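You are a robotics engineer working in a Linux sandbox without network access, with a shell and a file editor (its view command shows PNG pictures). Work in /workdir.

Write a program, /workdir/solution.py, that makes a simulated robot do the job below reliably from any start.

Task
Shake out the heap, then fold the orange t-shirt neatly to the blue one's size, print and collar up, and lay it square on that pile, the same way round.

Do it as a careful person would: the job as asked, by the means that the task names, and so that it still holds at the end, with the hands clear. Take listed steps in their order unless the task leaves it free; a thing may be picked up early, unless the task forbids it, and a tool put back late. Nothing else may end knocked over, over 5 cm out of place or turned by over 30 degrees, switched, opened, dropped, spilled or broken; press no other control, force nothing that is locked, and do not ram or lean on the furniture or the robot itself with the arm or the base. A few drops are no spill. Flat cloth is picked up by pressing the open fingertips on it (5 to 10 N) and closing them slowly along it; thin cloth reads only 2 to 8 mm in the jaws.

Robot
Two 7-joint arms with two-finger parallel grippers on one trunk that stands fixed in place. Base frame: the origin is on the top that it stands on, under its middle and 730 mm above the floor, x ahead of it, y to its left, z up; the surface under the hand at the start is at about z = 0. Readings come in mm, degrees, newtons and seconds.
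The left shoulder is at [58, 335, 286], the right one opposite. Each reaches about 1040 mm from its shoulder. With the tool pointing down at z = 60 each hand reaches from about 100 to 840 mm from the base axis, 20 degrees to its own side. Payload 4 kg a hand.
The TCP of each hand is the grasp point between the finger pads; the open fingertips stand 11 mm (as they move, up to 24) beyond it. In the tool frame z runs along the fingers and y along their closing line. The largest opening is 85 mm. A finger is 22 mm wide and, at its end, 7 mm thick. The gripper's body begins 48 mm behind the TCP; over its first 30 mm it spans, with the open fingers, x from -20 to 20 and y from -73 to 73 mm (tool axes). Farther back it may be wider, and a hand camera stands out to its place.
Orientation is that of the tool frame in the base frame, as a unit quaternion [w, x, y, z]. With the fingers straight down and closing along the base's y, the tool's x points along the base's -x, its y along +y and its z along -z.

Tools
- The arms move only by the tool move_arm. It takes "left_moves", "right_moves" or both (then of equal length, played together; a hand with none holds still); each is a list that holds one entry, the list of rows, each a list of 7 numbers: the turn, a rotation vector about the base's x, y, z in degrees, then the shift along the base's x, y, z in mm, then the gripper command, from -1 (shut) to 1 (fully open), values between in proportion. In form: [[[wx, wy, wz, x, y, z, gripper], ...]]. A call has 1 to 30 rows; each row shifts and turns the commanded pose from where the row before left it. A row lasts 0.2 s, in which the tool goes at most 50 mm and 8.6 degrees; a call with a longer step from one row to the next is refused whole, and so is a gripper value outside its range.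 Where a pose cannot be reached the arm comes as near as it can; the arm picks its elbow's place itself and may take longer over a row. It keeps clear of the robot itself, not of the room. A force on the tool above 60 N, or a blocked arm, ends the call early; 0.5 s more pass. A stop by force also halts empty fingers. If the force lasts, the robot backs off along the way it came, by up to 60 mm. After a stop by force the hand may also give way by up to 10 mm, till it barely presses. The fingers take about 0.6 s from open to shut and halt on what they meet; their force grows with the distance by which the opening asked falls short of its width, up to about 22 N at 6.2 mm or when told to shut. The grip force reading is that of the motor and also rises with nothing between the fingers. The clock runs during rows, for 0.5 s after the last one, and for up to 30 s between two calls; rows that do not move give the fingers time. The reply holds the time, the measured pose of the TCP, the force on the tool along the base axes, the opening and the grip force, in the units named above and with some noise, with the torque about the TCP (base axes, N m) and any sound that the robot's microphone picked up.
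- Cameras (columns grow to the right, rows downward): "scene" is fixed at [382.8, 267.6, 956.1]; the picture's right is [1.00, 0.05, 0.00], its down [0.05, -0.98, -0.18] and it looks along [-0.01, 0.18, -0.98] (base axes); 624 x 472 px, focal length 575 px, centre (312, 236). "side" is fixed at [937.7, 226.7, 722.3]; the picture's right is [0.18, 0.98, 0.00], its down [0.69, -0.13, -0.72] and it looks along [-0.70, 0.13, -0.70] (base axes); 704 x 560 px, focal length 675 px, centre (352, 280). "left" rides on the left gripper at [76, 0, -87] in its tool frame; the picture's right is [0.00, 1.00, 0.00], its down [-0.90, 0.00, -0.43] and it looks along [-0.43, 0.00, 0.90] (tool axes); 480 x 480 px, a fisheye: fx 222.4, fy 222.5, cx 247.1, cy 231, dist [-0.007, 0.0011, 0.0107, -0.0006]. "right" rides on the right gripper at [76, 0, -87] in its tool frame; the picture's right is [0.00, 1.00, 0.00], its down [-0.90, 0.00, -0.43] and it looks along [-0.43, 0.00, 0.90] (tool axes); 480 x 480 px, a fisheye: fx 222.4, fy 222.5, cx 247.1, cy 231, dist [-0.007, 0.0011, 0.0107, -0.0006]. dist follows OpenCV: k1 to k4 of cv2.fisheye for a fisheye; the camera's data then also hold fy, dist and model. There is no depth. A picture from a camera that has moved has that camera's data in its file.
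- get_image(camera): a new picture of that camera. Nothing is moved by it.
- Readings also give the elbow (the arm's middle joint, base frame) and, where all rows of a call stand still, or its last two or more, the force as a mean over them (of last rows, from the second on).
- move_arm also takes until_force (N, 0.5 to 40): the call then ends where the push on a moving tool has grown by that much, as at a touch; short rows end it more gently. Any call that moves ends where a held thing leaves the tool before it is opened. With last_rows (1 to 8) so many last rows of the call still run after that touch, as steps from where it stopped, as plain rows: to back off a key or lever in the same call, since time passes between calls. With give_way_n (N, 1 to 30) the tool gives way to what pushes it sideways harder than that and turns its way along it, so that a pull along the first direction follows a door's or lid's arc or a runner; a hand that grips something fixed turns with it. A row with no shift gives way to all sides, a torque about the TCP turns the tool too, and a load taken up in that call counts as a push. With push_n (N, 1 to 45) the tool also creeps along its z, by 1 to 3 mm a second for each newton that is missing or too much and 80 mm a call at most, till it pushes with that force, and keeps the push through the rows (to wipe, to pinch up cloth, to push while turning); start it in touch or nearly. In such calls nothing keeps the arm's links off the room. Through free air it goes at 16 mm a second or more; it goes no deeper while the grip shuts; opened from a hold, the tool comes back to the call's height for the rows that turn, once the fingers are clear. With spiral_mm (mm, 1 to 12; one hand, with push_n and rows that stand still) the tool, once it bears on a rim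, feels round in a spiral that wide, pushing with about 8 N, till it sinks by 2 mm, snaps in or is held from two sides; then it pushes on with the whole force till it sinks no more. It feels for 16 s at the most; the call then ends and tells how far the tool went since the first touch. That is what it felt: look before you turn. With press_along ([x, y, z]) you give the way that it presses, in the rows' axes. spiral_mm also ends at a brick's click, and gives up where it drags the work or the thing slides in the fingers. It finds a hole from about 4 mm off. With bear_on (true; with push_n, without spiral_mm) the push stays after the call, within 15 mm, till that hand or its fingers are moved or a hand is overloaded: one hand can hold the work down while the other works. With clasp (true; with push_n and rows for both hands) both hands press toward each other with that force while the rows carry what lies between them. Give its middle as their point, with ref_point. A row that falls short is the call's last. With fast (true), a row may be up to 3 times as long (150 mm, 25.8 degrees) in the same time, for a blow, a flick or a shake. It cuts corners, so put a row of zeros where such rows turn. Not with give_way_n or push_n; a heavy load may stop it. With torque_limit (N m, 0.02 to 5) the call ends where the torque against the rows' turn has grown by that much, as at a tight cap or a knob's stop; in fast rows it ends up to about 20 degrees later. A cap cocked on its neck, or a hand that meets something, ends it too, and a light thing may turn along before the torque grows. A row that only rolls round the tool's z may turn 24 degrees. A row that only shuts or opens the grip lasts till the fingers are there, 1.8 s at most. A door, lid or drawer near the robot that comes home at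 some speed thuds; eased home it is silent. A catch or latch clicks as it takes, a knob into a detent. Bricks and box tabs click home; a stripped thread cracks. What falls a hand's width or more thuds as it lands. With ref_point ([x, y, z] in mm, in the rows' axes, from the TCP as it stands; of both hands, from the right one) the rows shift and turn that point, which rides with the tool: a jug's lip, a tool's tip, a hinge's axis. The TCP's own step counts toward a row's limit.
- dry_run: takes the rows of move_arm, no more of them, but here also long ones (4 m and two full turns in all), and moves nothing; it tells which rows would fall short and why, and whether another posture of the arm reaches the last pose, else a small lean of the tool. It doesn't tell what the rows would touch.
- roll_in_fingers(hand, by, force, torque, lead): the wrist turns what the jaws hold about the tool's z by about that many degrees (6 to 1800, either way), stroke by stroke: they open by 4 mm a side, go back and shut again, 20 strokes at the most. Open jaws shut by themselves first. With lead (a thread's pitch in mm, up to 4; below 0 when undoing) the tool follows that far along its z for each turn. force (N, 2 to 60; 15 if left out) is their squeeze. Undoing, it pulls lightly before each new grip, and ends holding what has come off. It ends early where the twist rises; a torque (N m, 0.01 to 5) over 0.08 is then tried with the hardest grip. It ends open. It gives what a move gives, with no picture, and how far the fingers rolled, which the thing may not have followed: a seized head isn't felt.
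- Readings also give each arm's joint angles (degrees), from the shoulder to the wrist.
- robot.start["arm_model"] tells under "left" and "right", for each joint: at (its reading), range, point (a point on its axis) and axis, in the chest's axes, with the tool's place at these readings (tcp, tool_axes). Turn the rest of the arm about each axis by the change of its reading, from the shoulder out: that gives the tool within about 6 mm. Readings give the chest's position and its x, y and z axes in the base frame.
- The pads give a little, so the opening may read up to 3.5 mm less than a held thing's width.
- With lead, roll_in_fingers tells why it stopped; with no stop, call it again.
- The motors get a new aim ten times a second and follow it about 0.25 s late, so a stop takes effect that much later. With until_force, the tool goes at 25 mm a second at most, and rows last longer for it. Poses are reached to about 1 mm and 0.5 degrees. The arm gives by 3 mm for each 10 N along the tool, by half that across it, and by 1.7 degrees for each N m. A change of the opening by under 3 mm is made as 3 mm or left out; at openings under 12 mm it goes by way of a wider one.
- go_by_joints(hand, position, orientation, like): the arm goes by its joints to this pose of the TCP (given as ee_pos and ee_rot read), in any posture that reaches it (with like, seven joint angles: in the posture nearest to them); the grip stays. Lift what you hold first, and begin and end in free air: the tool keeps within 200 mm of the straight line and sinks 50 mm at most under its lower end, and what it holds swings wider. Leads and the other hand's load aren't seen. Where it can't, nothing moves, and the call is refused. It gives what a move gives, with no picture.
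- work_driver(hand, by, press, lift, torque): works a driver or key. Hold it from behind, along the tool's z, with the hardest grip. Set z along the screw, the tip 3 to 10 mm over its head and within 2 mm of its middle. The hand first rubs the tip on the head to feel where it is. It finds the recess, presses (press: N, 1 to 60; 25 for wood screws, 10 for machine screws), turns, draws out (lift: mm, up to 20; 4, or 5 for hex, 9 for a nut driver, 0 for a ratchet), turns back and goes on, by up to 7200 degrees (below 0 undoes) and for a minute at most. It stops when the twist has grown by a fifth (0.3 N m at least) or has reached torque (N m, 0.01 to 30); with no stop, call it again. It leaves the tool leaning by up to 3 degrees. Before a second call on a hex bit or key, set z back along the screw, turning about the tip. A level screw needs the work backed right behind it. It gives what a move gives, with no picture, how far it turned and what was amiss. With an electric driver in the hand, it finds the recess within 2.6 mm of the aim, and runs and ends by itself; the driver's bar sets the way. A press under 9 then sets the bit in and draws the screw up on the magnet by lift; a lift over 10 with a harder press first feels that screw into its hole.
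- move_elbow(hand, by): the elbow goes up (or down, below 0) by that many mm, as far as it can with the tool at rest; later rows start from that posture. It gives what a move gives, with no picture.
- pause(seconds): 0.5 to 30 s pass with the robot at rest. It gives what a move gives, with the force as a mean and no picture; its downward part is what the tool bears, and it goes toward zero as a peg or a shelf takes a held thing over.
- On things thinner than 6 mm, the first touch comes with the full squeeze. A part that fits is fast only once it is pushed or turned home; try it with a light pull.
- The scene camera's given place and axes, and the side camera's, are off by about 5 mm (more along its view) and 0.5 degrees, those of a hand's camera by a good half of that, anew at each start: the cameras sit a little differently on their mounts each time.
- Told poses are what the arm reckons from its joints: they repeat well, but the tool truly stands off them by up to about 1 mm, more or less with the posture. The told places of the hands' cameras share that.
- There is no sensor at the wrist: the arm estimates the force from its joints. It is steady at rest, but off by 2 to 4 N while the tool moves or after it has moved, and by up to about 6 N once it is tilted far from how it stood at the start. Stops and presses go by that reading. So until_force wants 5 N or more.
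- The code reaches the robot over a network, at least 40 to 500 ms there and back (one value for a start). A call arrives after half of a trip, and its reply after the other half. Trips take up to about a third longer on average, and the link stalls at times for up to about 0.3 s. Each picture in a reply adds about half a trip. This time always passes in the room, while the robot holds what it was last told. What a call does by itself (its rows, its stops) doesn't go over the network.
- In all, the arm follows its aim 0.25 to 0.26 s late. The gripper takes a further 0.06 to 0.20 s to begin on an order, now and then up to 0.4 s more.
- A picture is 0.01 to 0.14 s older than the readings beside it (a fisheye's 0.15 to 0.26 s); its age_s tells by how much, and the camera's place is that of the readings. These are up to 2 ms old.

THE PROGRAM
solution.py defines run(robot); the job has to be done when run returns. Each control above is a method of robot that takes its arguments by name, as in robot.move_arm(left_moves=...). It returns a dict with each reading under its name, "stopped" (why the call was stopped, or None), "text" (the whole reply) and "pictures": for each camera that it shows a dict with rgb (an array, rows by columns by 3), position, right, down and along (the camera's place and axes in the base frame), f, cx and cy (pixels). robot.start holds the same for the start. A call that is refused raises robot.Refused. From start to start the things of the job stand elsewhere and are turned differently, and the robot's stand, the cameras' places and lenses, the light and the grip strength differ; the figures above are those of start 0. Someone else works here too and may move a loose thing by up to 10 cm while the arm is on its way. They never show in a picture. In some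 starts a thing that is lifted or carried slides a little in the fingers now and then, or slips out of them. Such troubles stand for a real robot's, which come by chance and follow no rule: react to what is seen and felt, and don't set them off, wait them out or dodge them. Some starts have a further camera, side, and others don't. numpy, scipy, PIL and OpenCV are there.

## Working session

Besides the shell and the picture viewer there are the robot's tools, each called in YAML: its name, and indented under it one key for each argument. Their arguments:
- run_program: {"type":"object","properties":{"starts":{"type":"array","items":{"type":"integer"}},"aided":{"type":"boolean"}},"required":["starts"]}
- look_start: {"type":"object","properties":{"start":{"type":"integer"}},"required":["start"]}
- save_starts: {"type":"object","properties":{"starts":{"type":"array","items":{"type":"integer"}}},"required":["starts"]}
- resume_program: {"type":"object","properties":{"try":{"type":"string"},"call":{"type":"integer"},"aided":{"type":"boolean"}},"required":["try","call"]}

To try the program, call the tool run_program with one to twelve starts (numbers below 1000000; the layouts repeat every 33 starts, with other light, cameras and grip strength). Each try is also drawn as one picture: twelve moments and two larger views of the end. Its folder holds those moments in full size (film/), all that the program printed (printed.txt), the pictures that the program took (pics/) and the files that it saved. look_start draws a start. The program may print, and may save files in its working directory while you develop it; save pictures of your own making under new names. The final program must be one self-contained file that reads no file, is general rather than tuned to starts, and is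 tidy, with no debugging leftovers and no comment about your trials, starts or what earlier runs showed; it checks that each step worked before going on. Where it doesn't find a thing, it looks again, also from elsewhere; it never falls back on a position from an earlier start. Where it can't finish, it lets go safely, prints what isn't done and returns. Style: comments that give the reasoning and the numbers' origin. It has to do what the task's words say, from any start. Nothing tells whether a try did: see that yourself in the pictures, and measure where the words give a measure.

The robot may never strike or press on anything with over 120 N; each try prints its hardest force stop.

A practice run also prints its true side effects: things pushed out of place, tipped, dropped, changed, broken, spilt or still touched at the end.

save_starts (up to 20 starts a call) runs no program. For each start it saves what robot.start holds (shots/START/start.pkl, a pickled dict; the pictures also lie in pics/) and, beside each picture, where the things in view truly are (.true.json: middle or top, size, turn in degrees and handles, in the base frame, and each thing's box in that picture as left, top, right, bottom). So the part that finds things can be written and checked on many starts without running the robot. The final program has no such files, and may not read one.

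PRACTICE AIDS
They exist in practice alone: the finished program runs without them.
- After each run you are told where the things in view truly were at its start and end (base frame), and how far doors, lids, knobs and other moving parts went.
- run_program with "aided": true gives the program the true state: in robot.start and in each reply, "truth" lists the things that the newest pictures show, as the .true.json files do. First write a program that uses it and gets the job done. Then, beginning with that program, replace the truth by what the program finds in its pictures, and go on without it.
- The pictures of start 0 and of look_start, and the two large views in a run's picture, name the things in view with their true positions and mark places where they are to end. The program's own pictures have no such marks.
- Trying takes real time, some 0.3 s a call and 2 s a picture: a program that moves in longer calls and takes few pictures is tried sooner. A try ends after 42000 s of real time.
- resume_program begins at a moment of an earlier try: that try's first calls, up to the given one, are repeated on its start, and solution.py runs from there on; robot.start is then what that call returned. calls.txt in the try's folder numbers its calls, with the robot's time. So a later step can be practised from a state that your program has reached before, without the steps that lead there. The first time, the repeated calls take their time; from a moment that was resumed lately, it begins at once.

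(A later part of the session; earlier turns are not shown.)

```bash
cd /workdir && cat src/e_tracks.py
```

```text
# ---------------------------------------------------------------- the hands' tracks

# A pinch sets one finger this far inside the cloth's edge and the other just outside it.
BITE = 34.0
LAYER = 1.3  # one layer of the cloth under a fingertip
GIVE = 0.3  # the arm yields this many mm for each N along the tool
PRESS = 7.0
TOE = 1.5


def pinch_poses(edge, inward, layers=2, bite=BITE, splay=UPRIGHT, ground=0.0):
    """Above an edge, on it, and shut on it.

    The hand moves inward as the jaws close, so the inner finger stands still and
    the outer one gathers the edge: the rest of the cloth stays where it lies.
    """
    width = 5 * round(bite / 5) + 10
    z = ground + layers * LAYER - PRESS * GIVE + corner_drop(splay)
    # Lean so that the outer finger, which has no cloth under it, comes near the table too.
    step = max(layers * LAYER - TOE, 0)
    lean = splay + inward * np.degrees(step / width)
    heading = bearing(inward) + 90
    middle = edge + inward * (bite - width / 2)
    return [pose(middle, ground + 120, heading, lean, width), pose(middle, z - step / 2 - shortening(width), heading, lean, width),
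            pose(middle + inward * (width / 2 - 2), z - step / 2 + 0.3, heading, lean)]


# A tip can be pinched from somewhat aside too, where the arm has no room for more.
SKEWS = np.array([0, -30, 30, -60, 60, -90, 90])
SKEW_COSTS = np.abs(SKEWS / 25)


def tip_tracks(tips, outward):
    return np.array([track(*pinch_poses(tips - outward * abs(skew) / 5, -toward(bearing(outward) + skew), 3)) for skew in SKEWS])


def lay_poses(grip, heading, end, way, hang, wipe):
    """From a grip up till the cloth hangs free, then down a slope that trails it out behind the hand.

    The slope is flatter than 45 degrees, so the cloth is dragged a little, which
    turns its lowest edge backward and pulls it straight.
    """
    return [altered(grip, z=min(0.75 * hang, 330)),
            pose(end - way * hang, min(hang + 110, 540), heading),
            pose(end - way * (hang + DRAG), hang + 20, heading),
            pose(end - way * 70, 75, heading),
            *release_poses(end, way, 20, heading, wipe=wipe)]


DRAG = 60
LIFTED, HANGING, TOUCHDOWN, LAID = CARRY, CARRY + 1, CARRY + 2, CARRY + 4
WIPE = 40


def release_poses(end, way, z, heading, lean=UPRIGHT, width=35, wipe=WIPE):
    """Down, open while going on, and away.

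    Going on, the rear finger wipes the pinched edge over, so that it falls flat.
    """
    return [pose(end, z, heading, lean), pose(end + way * 10, z - 3, heading, lean, width),
            pose(end + way * wipe, z - 6, heading, lean, width), pose(end + way * 1.3 * wipe, z + 90, heading, lean, JAWS)]


def pair_plans(grips, ends, ways, lines, span, hang, wipe=WIPE):
    """Plans that take cloth with both hands and lay it along ways, the left hand at +line, the right at -line."""
    before = wrap(bearing(grips[0, SHUT, XY] - grips[1, SHUT, XY]) - 90)
    turn = wrap(bearing(lines) - 90) - before  # the way round in which the arms don't cross
    return np.stack([track(*grip, *lay_poses(grip[SHUT], grip[SHUT, HEADING] + turn, ends + side * lines * span / 2,
                                             ways, hang, wipe)) for grip, side in zip(grips, (1, -1))], -3)


CORNER_INSET = 15.0  # half a finger's width and the cameras' error
# A hem corner can be pinched along the shirt, aslant or from the side: the direction in degrees
# toward the other corner, and where the jaws shut, as (toward the other corner, into the shirt).
HEM_SKEWS = np.array([0, 45, 90, -45])
HEM_GRIPS = np.array([(CORNER_INSET, BITE), (26, 26), (BITE, CORNER_INSET), (18, 26)])


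def hem_tracks(corner, other, inward):
    frame = np.array([unit(other - corner), inward])
    ways = np.tensordot(toward(90 - HEM_SKEWS), frame, 1)
    return track(*pinch_poses(corner + np.tensordot(HEM_GRIPS, frame, 1) - BITE * ways, ways))


KEY_STEPS = [HOVER, TOUCH, SHUT, -2, -1]  # enough of a fold to judge it by
ROUNDING = 10.0  # cloth that a fold's round bend takes up beyond a sharp crease


def fold_track(edge, inward, travel, layers, z, bite=BITE, splay=UPRIGHT):
    """Take an edge and lay it down 'travel' farther in, on an arc too flat to drag the rest along."""
    grip = pinch_poses(edge, inward, layers, bite, splay)
    heading = grip[SHUT][..., HEADING]
    reach = max(travel / 2 - bite, 5)
    arc = [pose(edge + inward * (travel / 2 - reach * np.cos(a)), z * a / np.pi + (0.55 * reach + 20) * np.sin(a),
                heading, splay) for a in np.radians([45, 90, 135])]
    return track(*grip, *arc, *release_poses(edge + inward * (travel / 2 + reach), inward, z, heading, splay))


def flap_track(origin, axis, side, half_width, point, home):
    """Fold a point (out, along) of a side's edge to the mirror image of its home, where it first lay.

    The hem end is made narrower, so that the collar end covers it after the last fold.
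    """
    at_hem = point[1] < ARMPIT[1] / 2
    crease = half_width - (10 if at_hem else 4)
    move = np.subtract((2 * crease + ROUNDING - home[0], home[1]), point)
    return fold_track(placed(np.multiply(point, (side, 1)), origin, axis), placed(unit(move) * (side, 1), 0, axis),
                      length(move), 2, 22 if at_hem else 28)


# The collar's ends stand out, so the shoulders beside them are taken with a deeper bite.
SHOULDER_BITE = 45.0


def cross_fold_plans(end, inward, half_width, travel):
    """Both hands take the strip's collar end where the sides lie on it, leaning apart."""
    across = right_of(inward)
    return np.concatenate([either_way(*(fold_track(end + side * across * (half_width - 20), inward, travel, 4, 36,
                                                   SHOULDER_BITE, across * (both_lean - side * 14)) for side in (1, -1)))
                           for both_lean in (0, -14, 14)])


# The packet's side is eight layers thick and takes a deeper bite.
PACKET_BITE, PACKET_LAYERS = 50.0, 8
TOW_LIFT, TOW_SLOPE, TOW_OVER, TOW_LEAN = 100.0, 0.8, 8.0, 30.0


def tow_track(edge, outward, goal, way, lean):
    """Take a packet by its side and draw it along 'way' onto the pile, till that side lies at goal.

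    The side is carried so high that only the packet's far edge brushes the pile.
    """
    grip = pinch_poses(edge, -outward, PACKET_LAYERS, PACKET_BITE)
    before = grip[SHUT][HEADING]
    heading = before + wrap(bearing(way) - bearing(outward))
    end = goal - way * (PACKET_BITE - TOW_OVER)
    high, low = PILE_TOP + TOW_LIFT, PILE_TOP + 20
    return track(*grip, pose(grip[SHUT][XY] + 15 * outward, high, before, -lean * outward),
                 pose(end - 150 * way, high, heading, -lean * way),
                 pose(end - TOW_SLOPE * (high - low) * way, high, heading, -lean * way),
                 *release_poses(end, way, low, heading, width=45, wipe=45))


def slide_track(routes, layers, at=(0, 0)):
    """Press with wide open jaws on a point of the cloth and slide that along routes [..., step, (x, y, bearing)]."""
    steps = pose(placed(at, routes[..., XY], toward(routes[..., 2])), layers * LAYER - PRESS * GIVE - shortening(85),
                 routes[..., 2], width=85)
    first, last = steps[..., :1, :], steps[..., -1:, :]
    return np.concatenate([altered(first, z=120), first, steps, altered(last, z=120)], -2)


def moved_plans(plans, start, goals):
    """Plans [goal, ...] for cloth that has been slid from start to goals, each (x, y, bearing)."""
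    goals = goals.reshape((-1,) + (1,) * (plans.ndim - 1) + (3,))
    old, new = toward(start[2]), toward(goals[..., 2])
    moved = pose(placed(local(plans[..., XY], start[XY], old), goals[..., XY], new), plans[..., Z],
                 plans[..., HEADING] + goals[..., 2] - start[2], placed(local(plans[..., LEAN], 0, old), 0, new),
                 plans[..., WIDTH])
    return np.where(pinching_hands(plans)[..., None, None], moved, plans)
```

```bash
cd /workdir && cat src/f_job.py
```

```text
# ---------------------------------------------------------------- the job

# How far the shirt hangs under the fingertips when held by one tip, by both sleeves, by the hem.
HANG_BY_TIP, HANG_BY_SLEEVES, HANG_BY_HEM = 480.0, 305.0, SHIRT_LENGTH - BITE
SLEEVE_SPAN = 2 * (CUFF_TOP[0] - 5)
ONE_HANDED = 5.0
# The packet waits this far from the pile, for the green shirt sticks out under the blue one.
GAP = 65.0
TIME_LIMIT = 1200.0


class Job:
    def __init__(self, robot):
        self.arms = Arms(robot)
        self.scene = Scene(robot, self.arms)
        self.shirt_at = MIDDLE
        self.pile = None
        self.missed = np.empty((0, 2))

    # ------------------------------------------------------------ gripping and letting go

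    def touch_down(self, plan):
        """Play a plan up to its touch; returns how much higher than planned each hand is."""
        arms, hands = self.arms, np.flatnonzero(pinching_hands(plan))
        near, touch = plan[:, TOUCH].copy(), plan[:, TOUCH]
        near[hands, Z] += PILE_TOP + 6  # from here on slowly, in case the pile was pushed under the hand
        arms.must_follow(arms.approach(track(plan[:, HOVER], near)), (TRAVEL, TRAVEL, 30), fast=True)
        if max(map(arms.twisted, hands)) > 70:  # such an arm would run into its joints' ends later on
            arms.must_follow(plan[:, [HOVER]])
            for hand in hands:
                arms.settle(hand, altered(plan[hand, HOVER], z=200))
            arms.must_follow(track(plan[:, HOVER], near), 30)
        idle = [arms.read(hand, "ft_force")[Z] for hand in (0, 1)]
        for _ in range(2):  # the force is only estimated, so a first stop may be a false one
            if arms.follow(track(touch), 5, until_force=14) or (arms.aim - touch)[hands, Z].max() < 12:
                break
        for _ in range(5):
            # Each hand ends where its force says, whatever the cloth under it turned out to be.
            goal = arms.aim.copy()
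            for hand in hands:
                force = arms.read(hand, "ft_force")[Z] - idle[hand]
                above = goal[hand, Z] - touch[hand, Z]
                goal[hand, Z] += -min(above, 8) if force < 3 and above > 2 else (force - PRESS) * GIVE
            if np.abs(goal - arms.aim).max() < 1.3:
                break
            arms.must_follow(track(goal), 4)
        if (goal - touch)[hands, Z].max() > 16:
            raise Setback("the fingers came down on something else than the shirt")
        return (goal[:, Z] - touch[:, Z]).clip(-4, None)

    def pinch(self, plan):
        """Play a plan up to its shut jaws, and check that they hold cloth."""
        self.missed = np.vstack([self.missed, plan[pinching_hands(plan), TOUCH, XY]])
        higher = self.touch_down(plan)
        self.arms.must_follow(track(altered(plan[:, SHUT], z=plan[:, SHUT, Z] + higher)), 3.5)
        self.check_grip()
        self.missed = self.missed[:0]

    def check_grip(self):
        if not all(self.arms.holds(hand) for hand in (0, 1) if self.arms.aim[hand, WIDTH] == 0):
            raise Setback("the fingers hold no cloth")

    def carry(self, plan, stride=48, fast=False):
        self.arms.must_follow(plan, stride, fast)
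        self.check_grip()

    def release(self, plan):
        """Play the three steps that follow the last hold in every track."""
        if not self.arms.follow(plan[:, -3:], (3, 10, 40)):
            self.let_go()

    def shake(self, way):
        top = self.arms.aim
        low = top.copy()
        low[top[:, WIDTH] == 0, XYZ] += [*(30 * way), -100]
        self.carry(track(low, top, top, low, top, top), 110, fast=True)

    def stretch(self, span):
        """Draw the hands apart till the cloth is taut or they are that far apart."""
        arms = self.arms
        line = arms.aim[0, XY] - arms.aim[1, XY]
        apart = np.array([unit(line), -unit(line)])
        if span > length(line) + 6:
            if not arms.follow(track(altered(arms.aim, shift=apart * (span - length(line)) / 2)), 5, until_force=6):
                arms.follow(track(altered(arms.aim, shift=-apart * 6)))
            self.check_grip()

    def slide(self, plans, routes, cost):
        """Slide the shirt by the easiest of plans [hands, route]; returns where its route ends."""
        plan, (_, route) = self.arms.easiest(plans, cost)
        plan[:, CARRY:-1, Z] += self.touch_down(plan)[:, None]
        self.arms.must_follow(plan[:, CARRY:], [20] * (len(routes[route]) - 1) + [45])
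        self.shirt_at = routes[route, -1, XY]
        return routes[route, -1]

    def let_go(self):
        """Put down whatever is held on the free table, open the jaws and raise the hands."""
        arms = self.arms
        holding = [hand for hand in (0, 1) if arms.holds(hand) and arms.aim[hand, Z] > 150]
        with contextlib.suppress(NoRoom):
            if len(holding) == 1:
                arms.follow(self.trail_plan(holding[0])[0][:, 1:-3])
            elif holding:
                (spot, *_), _ = self.scene.sites(150 * toward(np.arange(0, 360, 45)), 1)
                over = altered(arms.aim, shift=spot - arms.aim[:, XY].mean(0))
                arms.follow(track(over, pose(over[:, XY], BOARD_TOP + 20, over[:, HEADING])))
        if holding:
            self.shirt_at = arms.aim[holding, XY].mean(0)
        with contextlib.suppress(NoRoom):
            free = altered(arms.aim, z=arms.aim[:, Z] + 12, width=JAWS)
            arms.follow(track(free, altered(free, z=np.maximum(free[:, Z], 160))), (3, 40))

    # ------------------------------------------------------------ shaking out

    def trail_plan(self, hand):
        """A plan that lays the cloth in one hand out in a line whose far end the other hand reaches."""
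        def plans_at(ends, ways):
            heading = azimuth(hand, ends) + wrap(bearing(ways) + 90 - azimuth(hand, ends), 180)
            own = track(*lay_poses(self.arms.aim[hand], heading, ends, ways, HANG_BY_TIP, wipe=10))
            # The far end comes to lie up to 50 mm to either side.
            tips = [placed((side, -HANG_BY_TIP - 10), ends, ways) for side in (-50, 50)]
            second = np.stack([both(hand, own[:, -4:-3], track(*pinch_poses(tip, ways))) for tip in tips])
            girth = 50 * right_of(ways)[:, None]
            cost = self.arms.rated(second)[1].clip(0, 40).mean(0) / 2 + 1 + ways[:, 1] * (1 if hand else -1)
            return (both(hand, own, PARKED[1 - hand])[None],
                    cost + self.scene.snagging(own[:, 1:3, XY] - girth, own[:, 1:3, XY] + girth))

        shape = covering([(0, 0), (70, -300), (50, -HANG_BY_TIP - 30), (-50, -HANG_BY_TIP - 30), (-70, -300)])
        return self.scene.best_site(shape, np.where(shape[:, 1] < -200, 20, 0), plans_at)

    def lift_off_pile(self, mask):
        """Take the shirt where both fingers stand on top of the pile, so that they don't push it."""
        middle = MAP_XY.reshape(-1, 2)[depth_inside(mask & self.scene.blue).argmax()]
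        ways = toward(np.arange(0, 180, 30))
        self.pinch(self.arms.easiest(alone(track(*pinch_poses(middle - 12 * ways, ways, 1, ground=PILE_TOP + 3))))[0])
        self.carry(track(altered(self.arms.aim, z=PARKED[:, Z])))
        self.let_go()

    def trail_out(self, tips, outward, cost=0.0):
        """Lift the cloth by one of its tips, shake it and trail it out.

        Returns the hand, which still holds, and the cloth's far tip with its outward direction.
        """
        cost = cost + self.scene.crowding((tips + 15 * outward)[:, None], 10)
        cost = cost + 6 * (length(tips[:, None] - self.missed) < 40).sum(-1)
        reach = np.array([length(tips - shoulder[XY]) / 1000 for shoulder in SHOULDERS])
        plan, (hand, _, _) = self.arms.easiest(alone(tip_tracks(tips, outward)), cost + SKEW_COSTS[:, None] + reach[:, None])
        self.pinch(plan)
        plan, way = self.trail_plan(hand)
        self.carry(plan[:, :2], 60, fast=True)
        self.shake(way)
        self.carry(plan[:, 2:-3])
        held = self.arms.aim[hand, XY]
        self.shirt_at = held - way * HANG_BY_TIP / 2
        views = self.scene.look(held - way * 0.8 * HANG_BY_TIP, [1 - hand])
        mask = agreed(views, "orange", CLOTH_EDGE, self.scene.table)
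        if area(mask) < 80 ** 2:
            raise Setback("the shirt is not where it was trailed out")
        tips, outward, _ = Cloth(views, mask, CLOTH_EDGE).tips()
        far = length(tips - held).argmax()
        return hand, tips[far], outward[far]

    def lay_out(self, plan, way, span):
        """Pinch, lift the cloth in both hands, stretch and shake it, and lay it down."""
        self.pinch(plan)
        line = unit(plan[0, HANGING, XY] - plan[1, HANGING, XY])
        apart = np.array([[line], [-line]]) / 2

        def as_held(steps):
            spans = [length(q[0, XY] - q[1, XY]) for q in (self.arms.aim, plan[:, HANGING])]
            return altered(steps, shift=apart * min(spans[0] - spans[1], 0))

        self.carry(np.concatenate([plan[:, [LIFTED]], as_held(plan[:, [HANGING]])], 1), 60, fast=True)
        self.stretch(span)
        self.shake(way)
        rest = as_held(plan[:, TOUCHDOWN:])
        self.shirt_at = rest[:, [0, -4], XY].mean((0, 1))
        self.carry(rest[:, :-3], (40, 36, 22))
        self.release(rest)

    def spread(self, pinches, cost):
        """Stretch the shirt between two far corners and lay it down; returns them and the way it was laid."""
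        grips = pinches[self.arms.easiest(pinches, cost)[1]]

        def plans_at(ends, ways):
            lines = right_of(ways) * np.where(ways[:, :1] > 0, -1, 1)
            plans = pair_plans(grips, ends, ways, lines, SLEEVE_SPAN, HANG_BY_SLEEVES, wipe=10)
            hems = ends - ways * (HANG_BY_SLEEVES + 10)
            second = both(0, *(track(*pinch_poses(hems + side * lines * HEM_CORNER[0], ways)) for side in (1, -1)))
            hanging = plans[:, :, HANGING:TOUCHDOWN + 1, XY]
            return plans[None], self.arms.rated(second)[1] + self.scene.snagging(hanging[:, 0], hanging[:, 1])

        top = SLEEVE_SPAN / 2
        shape = covering([(top, 0), (ARMPIT[0], -80), (HEM_CORNER[0], -HANG_BY_SLEEVES - 30),
                          (-HEM_CORNER[0], -HANG_BY_SLEEVES - 30), (-ARMPIT[0], -80), (-top, 0)])
        plan, way = self.scene.best_site(shape, np.where(shape[:, 1] < -200, 15, 0), plans_at)
        self.lay_out(plan, way, SLEEVE_SPAN + 40)
        return plan[:, LAID, XY], way

    def spread_heap(self, cloth):
        """Find two far corners of the cloth by trailing it out, and spread it by them."""
        tips, outward, bluntness = cloth.tips()
        hand, tip, outward = self.trail_out(tips, outward, 60 * bluntness - 50 * length(tips - cloth.centre) / length(tips - cloth.centre).max())
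        # From a sleeve or a hem corner the far tip is 470 mm or more away.
        if length(tip - self.arms.aim[hand, XY]) < 440:
            self.let_go()
            hand, tip, outward = self.trail_out(tip[None], outward[None])
        return self.spread(both(hand, self.arms.aim[hand], tip_tracks(tip, outward)), SKEW_COSTS)

    def spread_again(self, cloth, held, way):
        """Held by a sleeve and a hem corner, the shirt trails its other sleeve farthest.

        That sleeve lies nearer to the hem corner, so the farther of the two is the first sleeve.
        """
        tips, outward, _ = cloth.tips()
        trailing = (tips @ way).argmin()
        first = length(tips - held[length(held - tips[trailing]).argmax()]).argmin()
        one, other = (tip_tracks(tips[k], outward[k]) for k in sorted((trailing, first), key=lambda k: -tips[k, 1]))
        crossed = np.array([0, 1])[:, None, None]
        return self.spread(either_way(one[:, None], other), np.add.outer(SKEW_COSTS, SKEW_COSTS) + crossed)

    def least_strain(self, plans):
        """The strain of the easiest of plans [choice, site] at each site."""
        return (self.arms.rated(plans[..., KEY_STEPS, :])[1] + self.cramped(plans)).min(0)

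    def side_strain(self, origins, axes, side):
        hem, cuff = (flap_track(origins, axes, side, self.pile.size[0] / 2, point, point)
                     for point in ((HEM_CORNER[0] + 10, 10), CUFF_TOP))
        in_turn = np.maximum(self.least_strain(alone(hem)), self.least_strain(alone(cuff)))
        return np.minimum(self.least_strain(either_way(hem, cuff)), in_turn + ONE_HANDED)

    def folding_strain(self, origins, axes):
        """How awkward the three folds are for shirts that lie at these places.

        The stiffer the folds have made the shirt, the better it slides to where
        there is room; so the strain of the later ones counts less.
        """
        def eased(cost, scale):
            return scale * np.log1p(cost / scale)

        first, second = np.sort([self.side_strain(origins, axes, side) for side in (1, -1)], 0)
        last = self.least_strain(cross_fold_plans(origins + axes * NAPE[1], -axes, *self.pile.size * (0.48, 2)))
        return eased(2 * first, 25) + eased(second, 3) + eased(last, 3)

    def lay_by_hem(self, corners, inward, print_up):
        """Take the hem by its corners and lay the shirt flat, print down, where it can be folded."""
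        holds = []
        for left, right in (corners, corners[::-1]):
            pinches = both(0, hem_tracks(left, right, inward)[:, None], hem_tracks(right, left, inward))
            cost = self.arms.rated(pinches)[1] + np.add.outer(np.abs(HEM_SKEWS), np.abs(HEM_SKEWS)) / 15
            skews = np.unravel_index(cost.argmin(), cost.shape)
            # The same face stays up if each hand keeps to its side of the shirt's axis.
            side = np.sign((left - right) @ right_of(inward)) * (-1 if print_up else 1)
            holds.append((pinches[skews], side, 2 * HEM_CORNER[0] - HEM_GRIPS[skews, 0].sum()))

        def plans_at(origins, axes):
            plans = [pair_plans(grips, origins + axes * BITE, -axes, side * right_of(axes), span, HANG_BY_HEM, wipe)
                     for wipe in (WIPE, 15) for grips, side, span in holds]
            hanging = [placed([(side * CUFF_LOW[0], SHIRT_LENGTH + DRAG)], origins[:, None], axes[:, None]) for side in (1, -1)]
            cost = self.folding_strain(origins, axes) + self.scene.snagging(*hanging)
            if not print_up:  # it may only be covered, and then the hem has to be taken once more
                ends = [placed((side * (HEM_CORNER[0] + 5), -15), origins, axes) for side in (1, -1)]
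                again = either_way(hem_tracks(*ends, axes)[::2], hem_tracks(*ends[::-1], axes)[::2])
                cost = cost + excess(self.arms.rated(again)[1].min((0, 1)), 4, 1).clip(0, 100)
            return np.array(plans), np.add.outer((0, 0, 5, 5), cost)

        shape = covering(SHIRT)
        margin = np.interp(np.abs(shape[:, 0]), (ARMPIT[0], CUFF_LOW[0], CUFF_TOP[0]), (20, -10, -50))
        plan, axis = self.scene.best_site(shape, margin, plans_at)
        self.lay_out(plan, -axis, length(plan[0, HANGING, XY] - plan[1, HANGING, XY]))
        return None, axis

    def shake_out(self):
        """Work on the shirt till it has been laid flat with its print down."""
        held = collar_way = None
        hem_lays = 0
        while self.arms.reading["time"] < TIME_LIMIT:
            cloth = self.scene.find_cloth(self.shirt_at)
            self.shirt_at = cloth.centre
            self.pile = self.pile or self.scene.pile or self.scene.find_pile()
            if cloth.flat() and not cloth.print_up and collar_way is not None:
                return cloth
            if area(cloth.mask & self.scene.blue) > 0.4 * area(cloth.mask):
                self.lift_off_pile(cloth.mask)
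                continue
            # The steps that the cloth offers, the most useful first. A tangle that three
            # layings by the hem have not undone sits in the hem itself.
            steps = [(self.lay_by_hem, *hem, cloth.print_up) for hem in cloth.hems()[:1] if hem_lays < 3 or cloth.flat()]
            if held is not None and not steps:
                steps.append((self.spread_again, cloth, held, collar_way))
            for step, *arguments in steps + [(self.spread_heap, cloth)]:
                before = self.arms.reading
                try:
                    held, collar_way = step(*arguments)
                    hem_lays = hem_lays + 1 if step == self.lay_by_hem else 0
                    break
                except NoRoom:
                    if self.arms.reading is not before or step == self.spread_heap:
                        raise
        raise Stuck("the shirt is not folded, and the time is up")

    # ------------------------------------------------------------ folding

    def cramped(self, plans):
        """A cost for plans that pinch at the table's very edge or against a thing on it."""
        return (self.scene.crowding(plans[..., [TOUCH], XY], 35) * pinching_hands(plans)).max(-1)

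    def make_room(self, cloth, plans, cost=0.0):
        """Slide the shirt, as little as will do, to where the arms can play one of the plans."""
        middle = (0, SHIRT_LENGTH / 2)
        start = np.r_[placed(middle, cloth.origin, cloth.axis), bearing(cloth.axis)]
        shape = local(resampled(outline(cloth.mask), 25), start[XY], cloth.axis)

        def routes_to(origins, axes):
            moves = np.c_[origins - start[XY], wrap(bearing(axes) - start[2])]
            return start + moves[:, None] * np.linspace(0, 1, 5)[:, None]

        def effort(routes):
            return length((routes[:, -1] - start) / (40, 40, 12))

        def cost_at(origins, axes):
            routes = routes_to(origins, axes)
            moved = moved_plans(plans[..., KEY_STEPS, :], start, routes[:, -1])
            ease = self.arms.rated(moved)[1] + self.cramped(moved)
            ease = (ease + 4 * np.maximum(ease - MOST_STRAIN / 2, 0) + cost).reshape(len(moved), -1).min(1)
            blocked = excess(self.scene.least_room(shape, start) - self.scene.room_along(shape, routes), 0, 2)
            return ease + blocked + effort(routes)

        shifts = np.vstack([[0, 0], *(radius * toward(np.arange(0, 360, 45)) for radius in (50, 120, 220))])
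        turns = (0, -25, 25, -55, 55, -90, 90)
        origins, axes, crowding = self.scene.good_sites(shape, 15, cost_at, start[XY] + np.tile(shifts, (len(turns), 1)),
                                                        toward(start[2] + np.repeat(turns, len(shifts))))
        # Under one hand the cloth buckles much sooner, so two take it as much of the way as they can.
        shares = np.array([1, 0.7, 0.45])
        routes = np.concatenate([start + share * (routes_to(origins, axes) - start) for share in shares])
        slides = np.concatenate([either_way(*(slide_track(routes, 3, (0, along)) for along in (-110, 110))),
                                 alone(slide_track(routes, 3))])
        left_to_one = np.maximum.outer((0, 0, 1, 1), 1 - shares) + np.outer((0, 0, 1, 1), 1 - shares)
        costs = cost_at(origins, axes) + crowding + 3 * left_to_one[..., None] * effort(routes_to(origins, axes))
        goal = self.slide(slides, routes, (costs + 4 * (shares < 1)[:, None]).reshape(len(slides), -1))
        cloth.axis = toward(goal[2])
        cloth.origin = goal[XY] - placed(middle, 0, cloth.axis)

    def make_fold(self, cloth, plans, cost=0.0):
        """Make the easiest of the folds, or else room for it; tells whether the fold was made."""
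        if (self.arms.rated(plans)[1] + self.cramped(plans)).min() > MOST_STRAIN:
            self.make_room(cloth, plans, cost)
            return False
        plan, _ = self.arms.easiest(plans, cost + self.cramped(plans))
        self.pinch(plan)
        self.carry(plan[:, CARRY:-3], 24)
        self.release(plan)
        return True

    def fold_side(self, cloth, side, first):
        """Fold in whatever lies beyond the pile's width, and keep the cloth's patch, origin and axis up to date."""
        crease = self.pile.size[0] / 2
        hem_home = None
        for _ in range(6):
            cells = local(MAP_XY[cloth.mask], cloth.origin, cloth.axis) * (side, 1)
            out, along = cells.T
            hem = (out > crease + 22) & (along < 100)
            # With the hem still out, a folded sleeve leaves the side lying aslant.
            sleeve = (out > crease + (50 if hem.any() else 25)) & (along > ARMPIT[1] - 20)
            points = []
            if sleeve.any():
                tip = along[sleeve & (out > out[sleeve].max() - 25)].mean()
                points.append(2 * [(np.percentile(out[np.abs(along - tip) < 10], 99.5), tip)])
            if hem.any():
                corner = along[hem][(out - along)[hem].argmax()] + CORNER_INSET
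                point = (np.percentile(out[np.abs(along - corner) < 10], 99.5), corner)
                hem_home = hem_home or point
                points.append([point, hem_home])
            if not points:
                return
            tracks = [flap_track(cloth.origin, cloth.axis, side, crease, *pair) for pair in points]
            plans = np.concatenate([alone(tracks[0]), *(either_way(tracks[0], other) for other in tracks[1:])])
            self.make_fold(cloth, plans, ONE_HANDED * (np.arange(len(plans)) < 2))
            _, cloth.mask = self.scene.find_orange(self.shirt_at, 2 * CLOTH_EDGE)
            unfolded = (np.abs(SHIRT_RIM[:, 0]) < crease - 15) | (ON_BODY & (SHIRT_RIM[:, 0] * side < 0) & first)
            cloth.origin, cloth.axis = matched(cloth.origin, cloth.axis, cKDTree(outline(cloth.mask)), unfolded)
        raise Setback("a side does not stay folded")

    def fold(self, cloth):
        """Fold the flat shirt to the pile's size; laying the collar half over the hem turns the print up."""
        freer = min((1, -1), key=lambda side: self.side_strain(cloth.origin, cloth.axis, side))
        for side in (freer, -freer):
            self.fold_side(cloth, side, side == freer)
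        for _ in range(5):
            strip = Box(cloth.mask, cloth.axis)
            cloth.origin, cloth.axis = strip.point(0, -0.5), strip.axis
            (hem, _), (shoulders, width) = strip.section(-0.38), strip.section(0.38)
            inward = unit(hem - shoulders)
            # The collar's tips end the strip; the shoulders begin 8 mm short of them.
            end = shoulders - inward * (0.12 * strip.size[1] - 8)
            plans = cross_fold_plans(end, inward, np.clip(width / 2, 80, 100), 2 * (self.pile.size[1] + 3))
            if self.make_fold(cloth, plans):
                self.shirt_at = strip.point(0, -0.3)
                return
            _, cloth.mask = self.scene.find_orange(self.shirt_at, 2 * CLOTH_EDGE)
        raise Setback("the arms have no room for the last fold")

    # ------------------------------------------------------------ stacking

    def find_packet(self, ground=0.0):
        """The folded shirt, which has to be neat."""
        views, mask = self.scene.find_orange(self.shirt_at, ground + 3 * CLOTH_EDGE)
        packet = find_folded(views, "orange", ground + 3 * CLOTH_EDGE, mask)
        if not packet or packet.sticks_out > 15 or np.abs(packet.size - self.pile.size).max() > 25:
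            raise Setback("the shirt is not folded neatly")
        return packet

    def berth(self):
        """Where the packet's middle is before it is drawn onto the pile."""
        return placed((-self.pile.size[0] - GAP, 0), self.pile.centre, self.pile.axis)

    def at_berth(self, packet):
        nearer, aside = local(packet.centre, self.berth(), self.pile.axis)
        return abs(aside) < 55 and -130 < nearer < 25 and angle_between(packet.axis, self.pile.axis) < 12

    def slide_to_berth(self, packet):
        """Slide the packet beside the pile, the same way round, or as far toward that as one hand can."""
        offsets = np.array(list(itertools.product((0, -45, -100), (0, -40, 40))))
        goals = np.array([[*placed(offset, self.berth(), self.pile.axis), bearing(self.pile.axis)] for offset in offsets])
        start = np.r_[packet.centre, bearing(packet.axis)]
        routes, cost = self.scene.routes(resampled(packet.shape(), 25), start, goals, length(offsets / (40, 15)))
        self.slide(alone(slide_track(routes, PACKET_LAYERS - 1)), routes, cost)

    def tow_on(self, packet):
        # The fold end is the heavier one, so the packet hangs straight from a little nearer to it.
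        hitch = packet.size * (0.5, -0.035)
        leans = np.array([1, 0.5, 0]) * TOW_LEAN
        tracks = tow_track(placed(hitch, packet.centre, packet.axis), right_of(packet.axis),
                           placed(hitch, self.pile.centre, self.pile.axis), right_of(self.pile.axis), leans[:, None])
        plan, _ = self.arms.easiest(alone(tracks), -leans / 8)
        self.pinch(plan)
        self.carry(plan[:, CARRY:CARRY + 2], 20)
        self.carry(plan[:, CARRY + 2:CARRY + 3], 20)
        self.carry(plan[:, CARRY + 3:-3], 16)
        self.release(plan)
        self.shirt_at = self.pile.centre

    def misfit(self, packet):
        """How far the packet's corners lie from the pile's edges."""
        return np.abs(local(packet.corners(), self.pile.centre, self.pile.axis) - self.pile.shape()).max()

    def stack(self):
        for _ in range(5):
            packet = self.find_packet()
            self.pile = self.scene.find_pile()
            if self.at_berth(packet):
                break
            self.slide_to_berth(packet)
        else:
            raise Setback("the folded shirt does not get to the pile")
        self.tow_on(packet)
        if self.misfit(self.find_packet(PILE_TOP)) > 23:
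            raise Setback("the folded shirt does not lie square on the pile")

    def finish(self):
        self.shirt_at = self.scene.survey()
        while True:
            try:
                self.fold(self.shake_out())
                return self.stack()
            except Setback as setback:
                print(f"Starting over: {setback}.")
                self.let_go()


def run(robot):
    job = Job(robot)
    try:
        job.finish()
    except Stuck as reason:
        job.let_go()
        print(f"Not done: {reason}.")
```

```bash
cd /workdir && cat dev/exp.py dev/tail.py dev/variants.py && ls dev && ls && cat dev/mk.sh && cat dev/mock.py
```

```text
# ======================= experiments (development only) =======================
LENIENT=False
_fp=Job.find_packet
def fp(self,ground=0.):
    try: return _fp(self,ground)
    except Setback:
        if not LENIENT: raise
        v,m=self.scene.find_orange(self.shirt_at,ground+12);c=filled(hull(outline(m)));k=print_on(v,'orange',ground+12,c)
        if area(k)<300 or area(c)>62000: raise
        return Box(c,unit(MAP_XY[c].mean(0)-MAP_XY[k].mean(0)))
Job.find_packet=fp
_mf=Job.misfit
def mf(self,p):
    r=_mf(self,p);say('MISFIT %.0f'%r);return min(r,22) if LENIENT else r
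Job.misfit=mf


# ======================= development only =======================
import os, sys, time, pickle, traceback
class Halt(BaseException): pass
def say(*a):
    with open('log.txt','a') as f: print(*a,file=f)
def ints(x): return str(np.rint(np.asarray(x,float)).astype(int).tolist()).replace(' ','')
class Spy:
    def __init__(s,r,cap):
        s.r=r;s.Refused=r.Refused;s.t0=time.time();s.cap=cap;s.n=0;s.T=s.B=None;s.t=0
        s.start=r.start if 'left_ee_pos' in r.start else r.pause(seconds=0.5)
    def note(s,tag,r):
        s.n+=1
        for t in r.get('truth') or []:
            if 'orange' in t['name']:s.T=t
            if 'blue t' in t['name']:s.B=t
        if 'time' not in r:return r
        s.t=r['time'];st=[f.name for f in traceback.extract_stack() if f.name not in('note','follow','must_follow','move_arm','w')]
        say(s.n,'.'.join(st[-2:]),tag,'t',r['time'],'real %.0f'%(time.time()-s.t0),*['| %s z%.1f F%s w%s'%(ints(r[h+'_ee_pos'][:2]),r[h+'_ee_pos'][2],ints(r[h+'_ft_force']),r[h+'_opening']) for h in HANDS],(r['stopped'] or '')[:110])
        say('    #q',*[ints(r[h+'_joint angles']) for h in HANDS])
        for l in r['text'].split('\n'):
            if l and not l.startswith(('time','left_','right_','chest','left joints','right joints','stopped')): say('    !',l[:220])
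        if s.T: say('    #T',ints(s.T['own_corners']),ints(s.T['neck']),{k:v for k,v in s.T.items() if k not in('own_corners','neck','name','box','corners','centre')})
        if time.time()-s.t0>s.cap: raise Halt()
        return r
    def move_arm(s,**k): return s.note('[%d]'%len(k['left_moves'][0]),s.r.move_arm(**k))
    def pause(s,**k): return s.note('',s.r.pause(**k))
    def get_image(s,**k): return s.note('',s.r.get_image(**k))
    def go_by_joints(s,**k):
        try: return s.note(k['hand']+ints(k['like']),s.r.go_by_joints(**k))
        except s.Refused as e: say('    ! refused',str(e)[:200]);raise
def hook(owner,name,after=None,before=None):
    f=getattr(owner,name)
    def w(*a,**k):
        if before: before(*a,**k)
        r=f(*a,**k)
        if after: after(r,*a,**k)
        return r
    setattr(owner,name,w)
def why(a,plans,k):
    P=a.rated(plans[k][None],True)[0][0];P=np.concatenate([a.aim[:,None],P],1);n=P.shape[1];t=np.arange(0,n-.99,1/3)
    Q=np.stack([[np.interp(t,range(n),P[h,:,j]) for j in range(7)] for h in(0,1)]).transpose(0,2,1);B=[];o={}
    for h in(0,1):
        q=within_reach(h,Q[h]);ax,w,e=posture(h,q);b=balls(h,ax,w,e,q[:,6]);B.append(b);sp=length(w-SHOULDERS[h]);be=angle_between(w-e,ax[...,2]);hi=np.cross(ax[...,2],w-e)
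        ro=q[:,3]-azimuth(h,q[:,:2]);ro+=wrap(np.degrees(np.arctan2(-dot(hi,ax[...,0]),dot(hi,ax[...,1])))-ro);pi=(q[:,2]<8)*(q[:,6]>40);le=length(q[:,LEAN])
        for nm,v in dict(far=excess(sp,FARTHEST+3,5),near=excess(-sp,3-NEAREST,8),bend=excess(be,MOST_BEND+1,3),straight=excess(-be,-22,14),roll=excess(abs(ro),145,8),lean=excess(le,0,35)+excess(le*pi,20,6),uneven=excess(abs(dot(q[:,LEAN]-Q[h][:,LEAN],ax[:,XY,1]))*pi,0,1.5),
            fixed=excess(-gap(b[:,LOWER],BALL_RADII[LOWER],FIXED_BALLS[:,XYZ],FIXED_BALLS[:,3]),-40,9),own=excess(-gap(b[:,HAND],BALL_RADII[HAND],b[:,UPPER],BALL_RADII[UPPER]),-30,11),obst=excess(-clearance(b,a.obstacles),-8,2.3)).items():o['LR'[h]+nm]=v
    o['arms']=excess(-gap(B[0],BALL_RADII,B[1],BALL_RADII),-70,15)
    say('   why',*['%s %.0f@%.1f'%(k,v.max(),t[v.argmax()]-1) for k,v in o.items() if v.max()>1.5])
_run=run
def run(robot):
    G=globals();n=int(os.getcwd().split('start')[-1].split('_')[0]) if 'start' in os.getcwd() else 0
    v=VARIANTS.get(n,{});G.update(v);say('variant',v);spy=Spy(robot,CAP);e=Arms.easiest
    def easy(a,plans,extra=0.):
        who=[f.name for f in traceback.extract_stack() if f.name not in('easy','best_site','make_fold','w','slide','tow')][-1];c=a.rated(plans,True)[1] if who!='look' or MOCK else 0
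        try:r=e(a,plans,extra)
        except NoRoom: say('plan',who,'- NO%.0f'%np.min(c));why(a,plans,np.unravel_index(c.argmin(),c.shape)) if MOCK else 0;raise
        if who!='look' or MOCK: say('plan',who,ints(r[1]),'%.0f/%.0f'%(c[r[1]],(c+extra)[r[1]]))
        if MOCK and c[r[1]]>4: why(a,plans,r[1])
        return r
    Arms.easiest=easy;MOCK='mock' in os.getcwd()
    def shot(views,sc,*a,**k):
        pickle.dump(dict(views=[(v.camera,v.layers['clear']>0) for v in views],T=spy.T,B=spy.B,table=np.packbits(sc.table),t=spy.t),open('look_%03d.pkl'%spy.n,'wb'))
        if sc.pile and spy.B: say('pile',spy.n,ints(sc.pile.size),'off',ints(local(sc.pile.centre,np.array(spy.B['centre'][:2]),toward(spy.B['yaw']+90))),'%.1f'%wrap(bearing(sc.pile.axis)-spy.B['yaw']-90))
    hook(Scene,'photograph',shot)
    hook(Cloth,'__init__',lambda r,c,*a:say('cloth',spy.n,'overlap %.3f'%c.overlap,'flat',c.flat(),'up',c.print_up,ints(c.origin),ints(bearing(c.axis)),'hems',len(c.hems())))
    hook(Box,'__init__',lambda r,b,*a:sys._getframe(3).f_code.co_name!='photograph' and say('box',spy.n,ints(b.centre),ints(bearing(b.axis)),ints(b.size),'out %.0f full %.2f'%(b.sticks_out,b.fullness)))
    hook(Setback,'__init__',lambda r,s,*a:say('SETBACK',*a))
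    hook(Job,'misfit',lambda r,j,b:say('RESULT misfit %.0f off'%r,ints(local(b.centre,j.pile.centre,j.pile.axis)),'turn %.0f'%wrap(bearing(b.axis)-bearing(j.pile.axis)),ints(b.size),'out %.0f full %.2f'%(b.sticks_out,b.fullness)))
    def snap(*a,**k):
        for c in('side','scene'):
            try: spy.get_image(camera=c)
            except robot.Refused: pass
    if SNAP:
        late=lambda *a,**k:any(f.name in('stack',) for f in traceback.extract_stack()) and snap()
        hook(Job,'carry',late);hook(Job,'release',late);hook(Job,'fold',snap)
    try:_run(spy)
    except Halt: say('HALT')
    except Exception: say(traceback.format_exc())
    say('END t',spy.t,spy.T,spy.B)
VARIANTS={};CAP=400;SNAP=False
base0.py
base1.py
base2.py
cache.py
cache_006.pkl
cache_007.pkl
cache_008.pkl
cuffs.py
e1.py
e2.py
ed.py
exp.py
exp2.py
exp_008.py
fit.py
flats.py
geo.py
kin.py
lay.py
layouts.pkl
lg.sh
lib.py
looks.py
m.png
m1.png
mk.sh
mock.py
mont.py
o1.png
o1.py
o2.py
o3.py
o4.py
ov0.png
ov1.png
overview.py
p1.py
pick.py
prof.py
res.py
seq.py
show.py
sn.py
src_006
src_007
src_008
src_009
t1.py
t10.py
t2.py
t3.py
t4.py
t5.py
t6.py
t7.py
t8.py
t9.py
tail.py
top.py
v8.py
v9.py
variants.py
why.py
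z.py
build.sh
dev
pics
runs
shots
solution.py
src
start0
cd /workdir/dev; OMP_NUM_THREADS=1 python3 mock.py "$1" > /tmp/mock.out 2>&1; sed 's/, -[0-9]*,/,/' /tmp/mock.out | sort -n | uniq -c | cut -c7-190
"""Offline stand-in: no physics, only checks rows and renders a scripted cloth."""
import sys,os,pickle,json,time,numpy as np,cv2,importlib.util
from scipy.spatial.transform import Rotation as R
sys.path.insert(0,'/workdir/dev')
spec=importlib.util.spec_from_file_location('L','/workdir/solution.py');L=importlib.util.module_from_spec(spec);spec.loader.exec_module(L)
def layout(s):
    d=pickle.load(open(f'/workdir/shots/{s}/start.pkl','rb'));t={}
    for c in d['pictures']:
        for x in json.load(open(f'/workdir/shots/{s}/pics/000_{c}.true.json'))['things']: t[x['name']]=x
    hd=-45 if s in(6,8,10,15,19,24) else 0 if s in(5,7,9,14,16,18,20,21,32) else 45
    votes=0
    for h in L.HANDS:
        v=L.View(d['pictures'][h]);w,sc=v.laid(0,v.layers['wood'],np.asarray(v.camera['rgb'])[...,0]);votes=votes|((w>0)&(sc>70))
    w=L.main_patch(L.opened(votes>0,30),L.length(L.MAP_XY-L.MIDDLE)<400);q=L.local(L.MAP_XY[w],0,L.toward(hd))
    return d,t,hd,q[:,0].min(),q[:,0].max(),q[:,1].max()
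class Mock:
    class Refused(Exception):pass
    def __init__(s,n,up):
        d,t,hd,a,b,u=layout(n);s.d=d;s.up=up;s.t=0
        b=415+50*round((b-417)/50);a=b-800;s.board=L.placed([(b+5,u-1200),(b+350,u-1200),(b+350,u+50),(b+5,u+50)],0,L.toward(hd));s.table=L.placed([(a,u-1200),(b,u-1200),(b,u),(a,u)],0,L.toward(hd));s.dim=(hd,int(a),int(b),int(u))
        B=t['folded blue t-shirt'];s.B=(np.array(B['centre'][:2]),L.toward(B['yaw']+90))
        O=t['orange t-shirt'];c=np.array(O['centre'][:2]);s.cloth=L.hull(np.vstack([c+85*L.toward(np.arange(0,360,40)),np.array(O['own_corners'])[:,:2]]));s.print=None
        s.p=[np.array(d[h+'_ee_pos']) for h in L.HANDS];s.R=[R.from_quat(np.roll(d[h+'_ee_rot'],-1)) for h in L.HANDS];s.w=[85,85]
        s.hd=[L.azimuth(k,s.p[k][:2])+(2*k-1)*d[h+'_joint angles'][6] for k,h in enumerate(L.HANDS)]
        s.state='heap';s.grab={};s.hist=[];s.trace=[];s.start={**d,**s.reading()}
    def tip(s,k): return s.p[k]+s.R[k].apply([0,0,24.3])
    def reading(s):
        r={'time':round(s.t,1),'stopped':None,'text':''}
        for k,h in enumerate(L.HANDS):
            s.hd[k]+=L.wrap(L.bearing(s.R[k].apply([1,0,0]))-s.hd[k])
            r.update({h+'_ee_pos':s.p[k].round(1).tolist(),h+'_ee_rot':np.roll(s.R[k].as_quat(),1).tolist(),h+'_opening':max(s.w[k],4),h+'_gripper_force':0,h+'_ft_force':[0,0,7*(s.tip(k)[2]<8+42*(np.abs(L.local(s.tip(k)[:2],*s.B))<(100,120)).all())],
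              h+'_joint angles':[0,0,0,0,0,0,(s.hd[k]-L.azimuth(k,s.p[k][:2]))*(2*k-1)],h+'_elbow':L.raised_elbow(k,s.p[k]-s.R[k].apply([0,0,309.5])).tolist()})
        return r
    def pause(s,seconds): s.t+=seconds;return s.reading()
    def go_by_joints(s,**k): raise s.Refused()
    def move_arm(s,left_moves,right_moves,fast=False,**o):
        assert len(left_moves[0])==len(right_moves[0])<=30
        for rows in zip(left_moves[0],right_moves[0]):
            for k,r in enumerate(rows):
                assert np.linalg.norm(r[:3])<=8.6*(3 if fast else 1) and np.linalg.norm(r[3:6])<=50*(3 if fast else 1) and -1<=r[6]<=1,r
                s.p[k]=s.p[k]+r[3:6];s.R[k]=R.from_rotvec(r[:3],degrees=True)*s.R[k];s.w[k]=(r[6]+1)*42.5
                if s.w[k]==0 and k not in s.grab:s.grab[k]=s.tip(k)
            s.t+=.2;h0=list(s.hd);s.reading()
            if s.state in('packet','flat'):
                on=[k for k in(0,1) if k in s.grab and s.state=='packet' or s.w[k]>80 and s.tip(k)[2]<20]
                if on and len(s.grab)<2:
                    k=on[0];c0=s.hist[-1][k][:2];mv=lambda q:L.placed(L.local(q,c0,L.toward(h0[k])),s.tip(k)[:2],L.toward(s.hd[k]));s.cloth=mv(s.cloth);s.o,s.a=mv(s.o),mv(s.o+s.a)-mv(s.o)
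                    if s.print is not None:s.print=mv(s.print)
                    if len(s.cloth)==len(L.SHIRT):s.cloth=L.placed(L.SHIRT,s.o,s.a)
            s.hist.append([s.tip(0),s.tip(1)])
            if s.grab and all(s.w[k]>0 for k in s.grab):s.drop();s.grab={}
        s.t+=.8
        if s.state=='heap' and s.grab and len(s.hist)>9:
            k=list(s.grab)[0]
            if s.tip(k)[2]<25 and s.hist[-8][k][2]>100:
                s.cloth=L.placed([(-20,0),(20,0),(70,-330),(0,-480),(-70,-330)],s.tip(k)[:2],L.unit((s.tip(k)-s.hist[-8][k])[:2]));s.state='cone';s.trace.append(s.cloth)
        return s.reading()
    def drop(s):
        ks=list(s.grab);now=np.mean([s.hist[-2][k] for k in ks],0)[:2];way=L.unit(now-np.mean([s.hist[-7][k] for k in ks],0)[:2]);bar=np.array([(-60,-12),(60,-12),(60,12),(-60,12)])
        if s.state=='cone' and len(ks)==1: s.state='heap';return
        if s.state=='packet' and len(ks)==1: s.trace.append(s.cloth);return
        if s.state=='cone':
            s.o,s.a=now-way*310,way;sh=L.SHIRT.copy();sh[:,1]=sh[:,1].clip(0,325);s.cloth=L.placed(sh,s.o,s.a);s.state='spread'
        elif s.state=='packet': s.cloth=L.placed([(-93,45),(93,45),(93,-180),(-93,-180)],now,way);s.o,s.a=now-way*385,way;s.up=True
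        elif len(ks)==2 and max(h[0][2] for h in s.hist[-20:])>250:
            e0=(s.grab[0]-s.grab[1])[:2]@L.right_of(s.a);s.o,s.a=now+way*30,-way;e1=(s.tip(0)-s.tip(1))[:2]@L.right_of(s.a)
            s.up^=bool(e0*e1<0);s.cloth=L.placed(L.SHIRT.clip((-205,0),(205,999)),s.o,s.a);s.state='flat'
        else:
            m=(now+np.mean([s.grab[k] for k in ks],0)[:2])/2+5*way;q=L.local(L.resampled(s.cloth,4),m,way);q[:,1]=q[:,1].clip(0,None);s.cloth=L.placed(q,m,way)
            if abs(way@s.a)>.7:
                s.state='packet';s.cloth=L.placed([(-93,0),(93,0),(93,222),(-93,222)],m,way)
                if way@s.a<0: s.a=way;s.o=m-way*205;s.up=not s.up
        s.print=L.placed(bar+(0,240),s.o,s.a) if s.up and s.state!='spread' else None;s.trace.append(s.cloth)
    def get_image(s,camera):
        if camera not in L.HANDS: raise s.Refused()
        k=L.HANDS.index(camera);p=dict(s.d['pictures'][camera]);Q=s.R[k];s.t+=.3
        p.update(position=s.p[k]+Q.apply([76,0,-87]),right=Q.apply([0,1,0]),down=Q.apply([-.9026,0,-.4305]),along=Q.apply([-.4305,0,.9026]))
        im=np.full((480,480,3),(100,98,88),np.uint8);v=L.View.__new__(L.View);v.camera=p
        box=np.array([(-1,-1),(1,-1),(1,1),(-1,1)]);z=54 if L.length(s.cloth.mean(0)-s.B[0])<60 else 4
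        for poly,h,c in((s.table,0,(170,128,80)),(L.placed(box*(90,110),*s.B),36,(55,75,95)),(L.placed(box*(60,12)-(0,80),*s.B),40,(200,190,170)),(s.cloth,z,(165,88,45)),(s.print,z,(200,170,130)),(s.board,131,(190,200,200))):
            if poly is not None:
                q=L.resampled(poly,5);cv2.fillPoly(im,[np.rint(v.project(np.c_[q,np.full(len(q),h)])[0]*8).astype(np.int32)],c,cv2.LINE_8,3)
        p['rgb']=im;return {'pictures':{camera:p},'stopped':None,'text':''}
def stop(*a): raise L.Halt()
def one(n):
    from mont import mont
    d=f'/tmp/mock/000_start{n}';os.makedirs(d,exist_ok=True);os.chdir(d);os.system('rm -f *')
    m=Mock(n%33,n>=33);t=time.time();L.TIME_LIMIT=260;L.Job.let_go=stop;L.run(m)
    im=np.full((330,330,3),255,np.uint8);px=lambda q:np.rint(np.c_[165-q[:,1]/4.5,270-q[:,0]/4.5]).astype(np.int32)
    cv2.fillPoly(im,[px(m.table)],(190,220,235));cv2.fillPoly(im,[px(L.placed(np.array([(-1,-1),(1,-1),(1,1),(-1,1)])*(94,114),*m.B))],(200,100,0))
    cv2.fillPoly(im,[px(m.board)],(255,220,200))
    for b in((60,330),(60,-330),(0,0)):cv2.circle(im,tuple(map(int,px(np.array([b]))[0])),10,(0,0,0),-1)
    for q,c in zip(m.trace,[(0,160,0),(200,0,200)]+[(0,0,255)]*9):cv2.polylines(im,[px(q)],True,c)
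    cv2.putText(im,str(n),(3,15),0,.5,(0,0,0));cv2.imwrite('plan.png',im)
    cs=[l.split()[1][:5]+':'+l.split()[3]+('*' if l.split()[1][:4]=='fold' and l.split()[2][1:2] in('2','3') else '') for l in open('log.txt') if l.startswith('plan') and ('NO' in l or l.split()[1][:4]!='look' and (float(l.split('/')[-1])>6 or 'make_' in l))][:12]+['OK' if 'RESULT' in open('log.txt').read() else 'FAIL']
    print(n,m.dim,'t%.0f cpu%.0f'%(m.t,time.time()-t),*cs,*[l for l in open('log.txt') if 'Error' in l],flush=True)
if __name__=='__main__':
    from multiprocessing import Pool
    ns=eval(sys.argv[1]);Pool(2,maxtasksperchild=1).map(one,ns,1)
    from mont import mont
    mont([cv2.imread(f'/tmp/mock/000_start{n}/plan.png') for n in ns][:36],'/workdir/dev/m.png',6,280)
```

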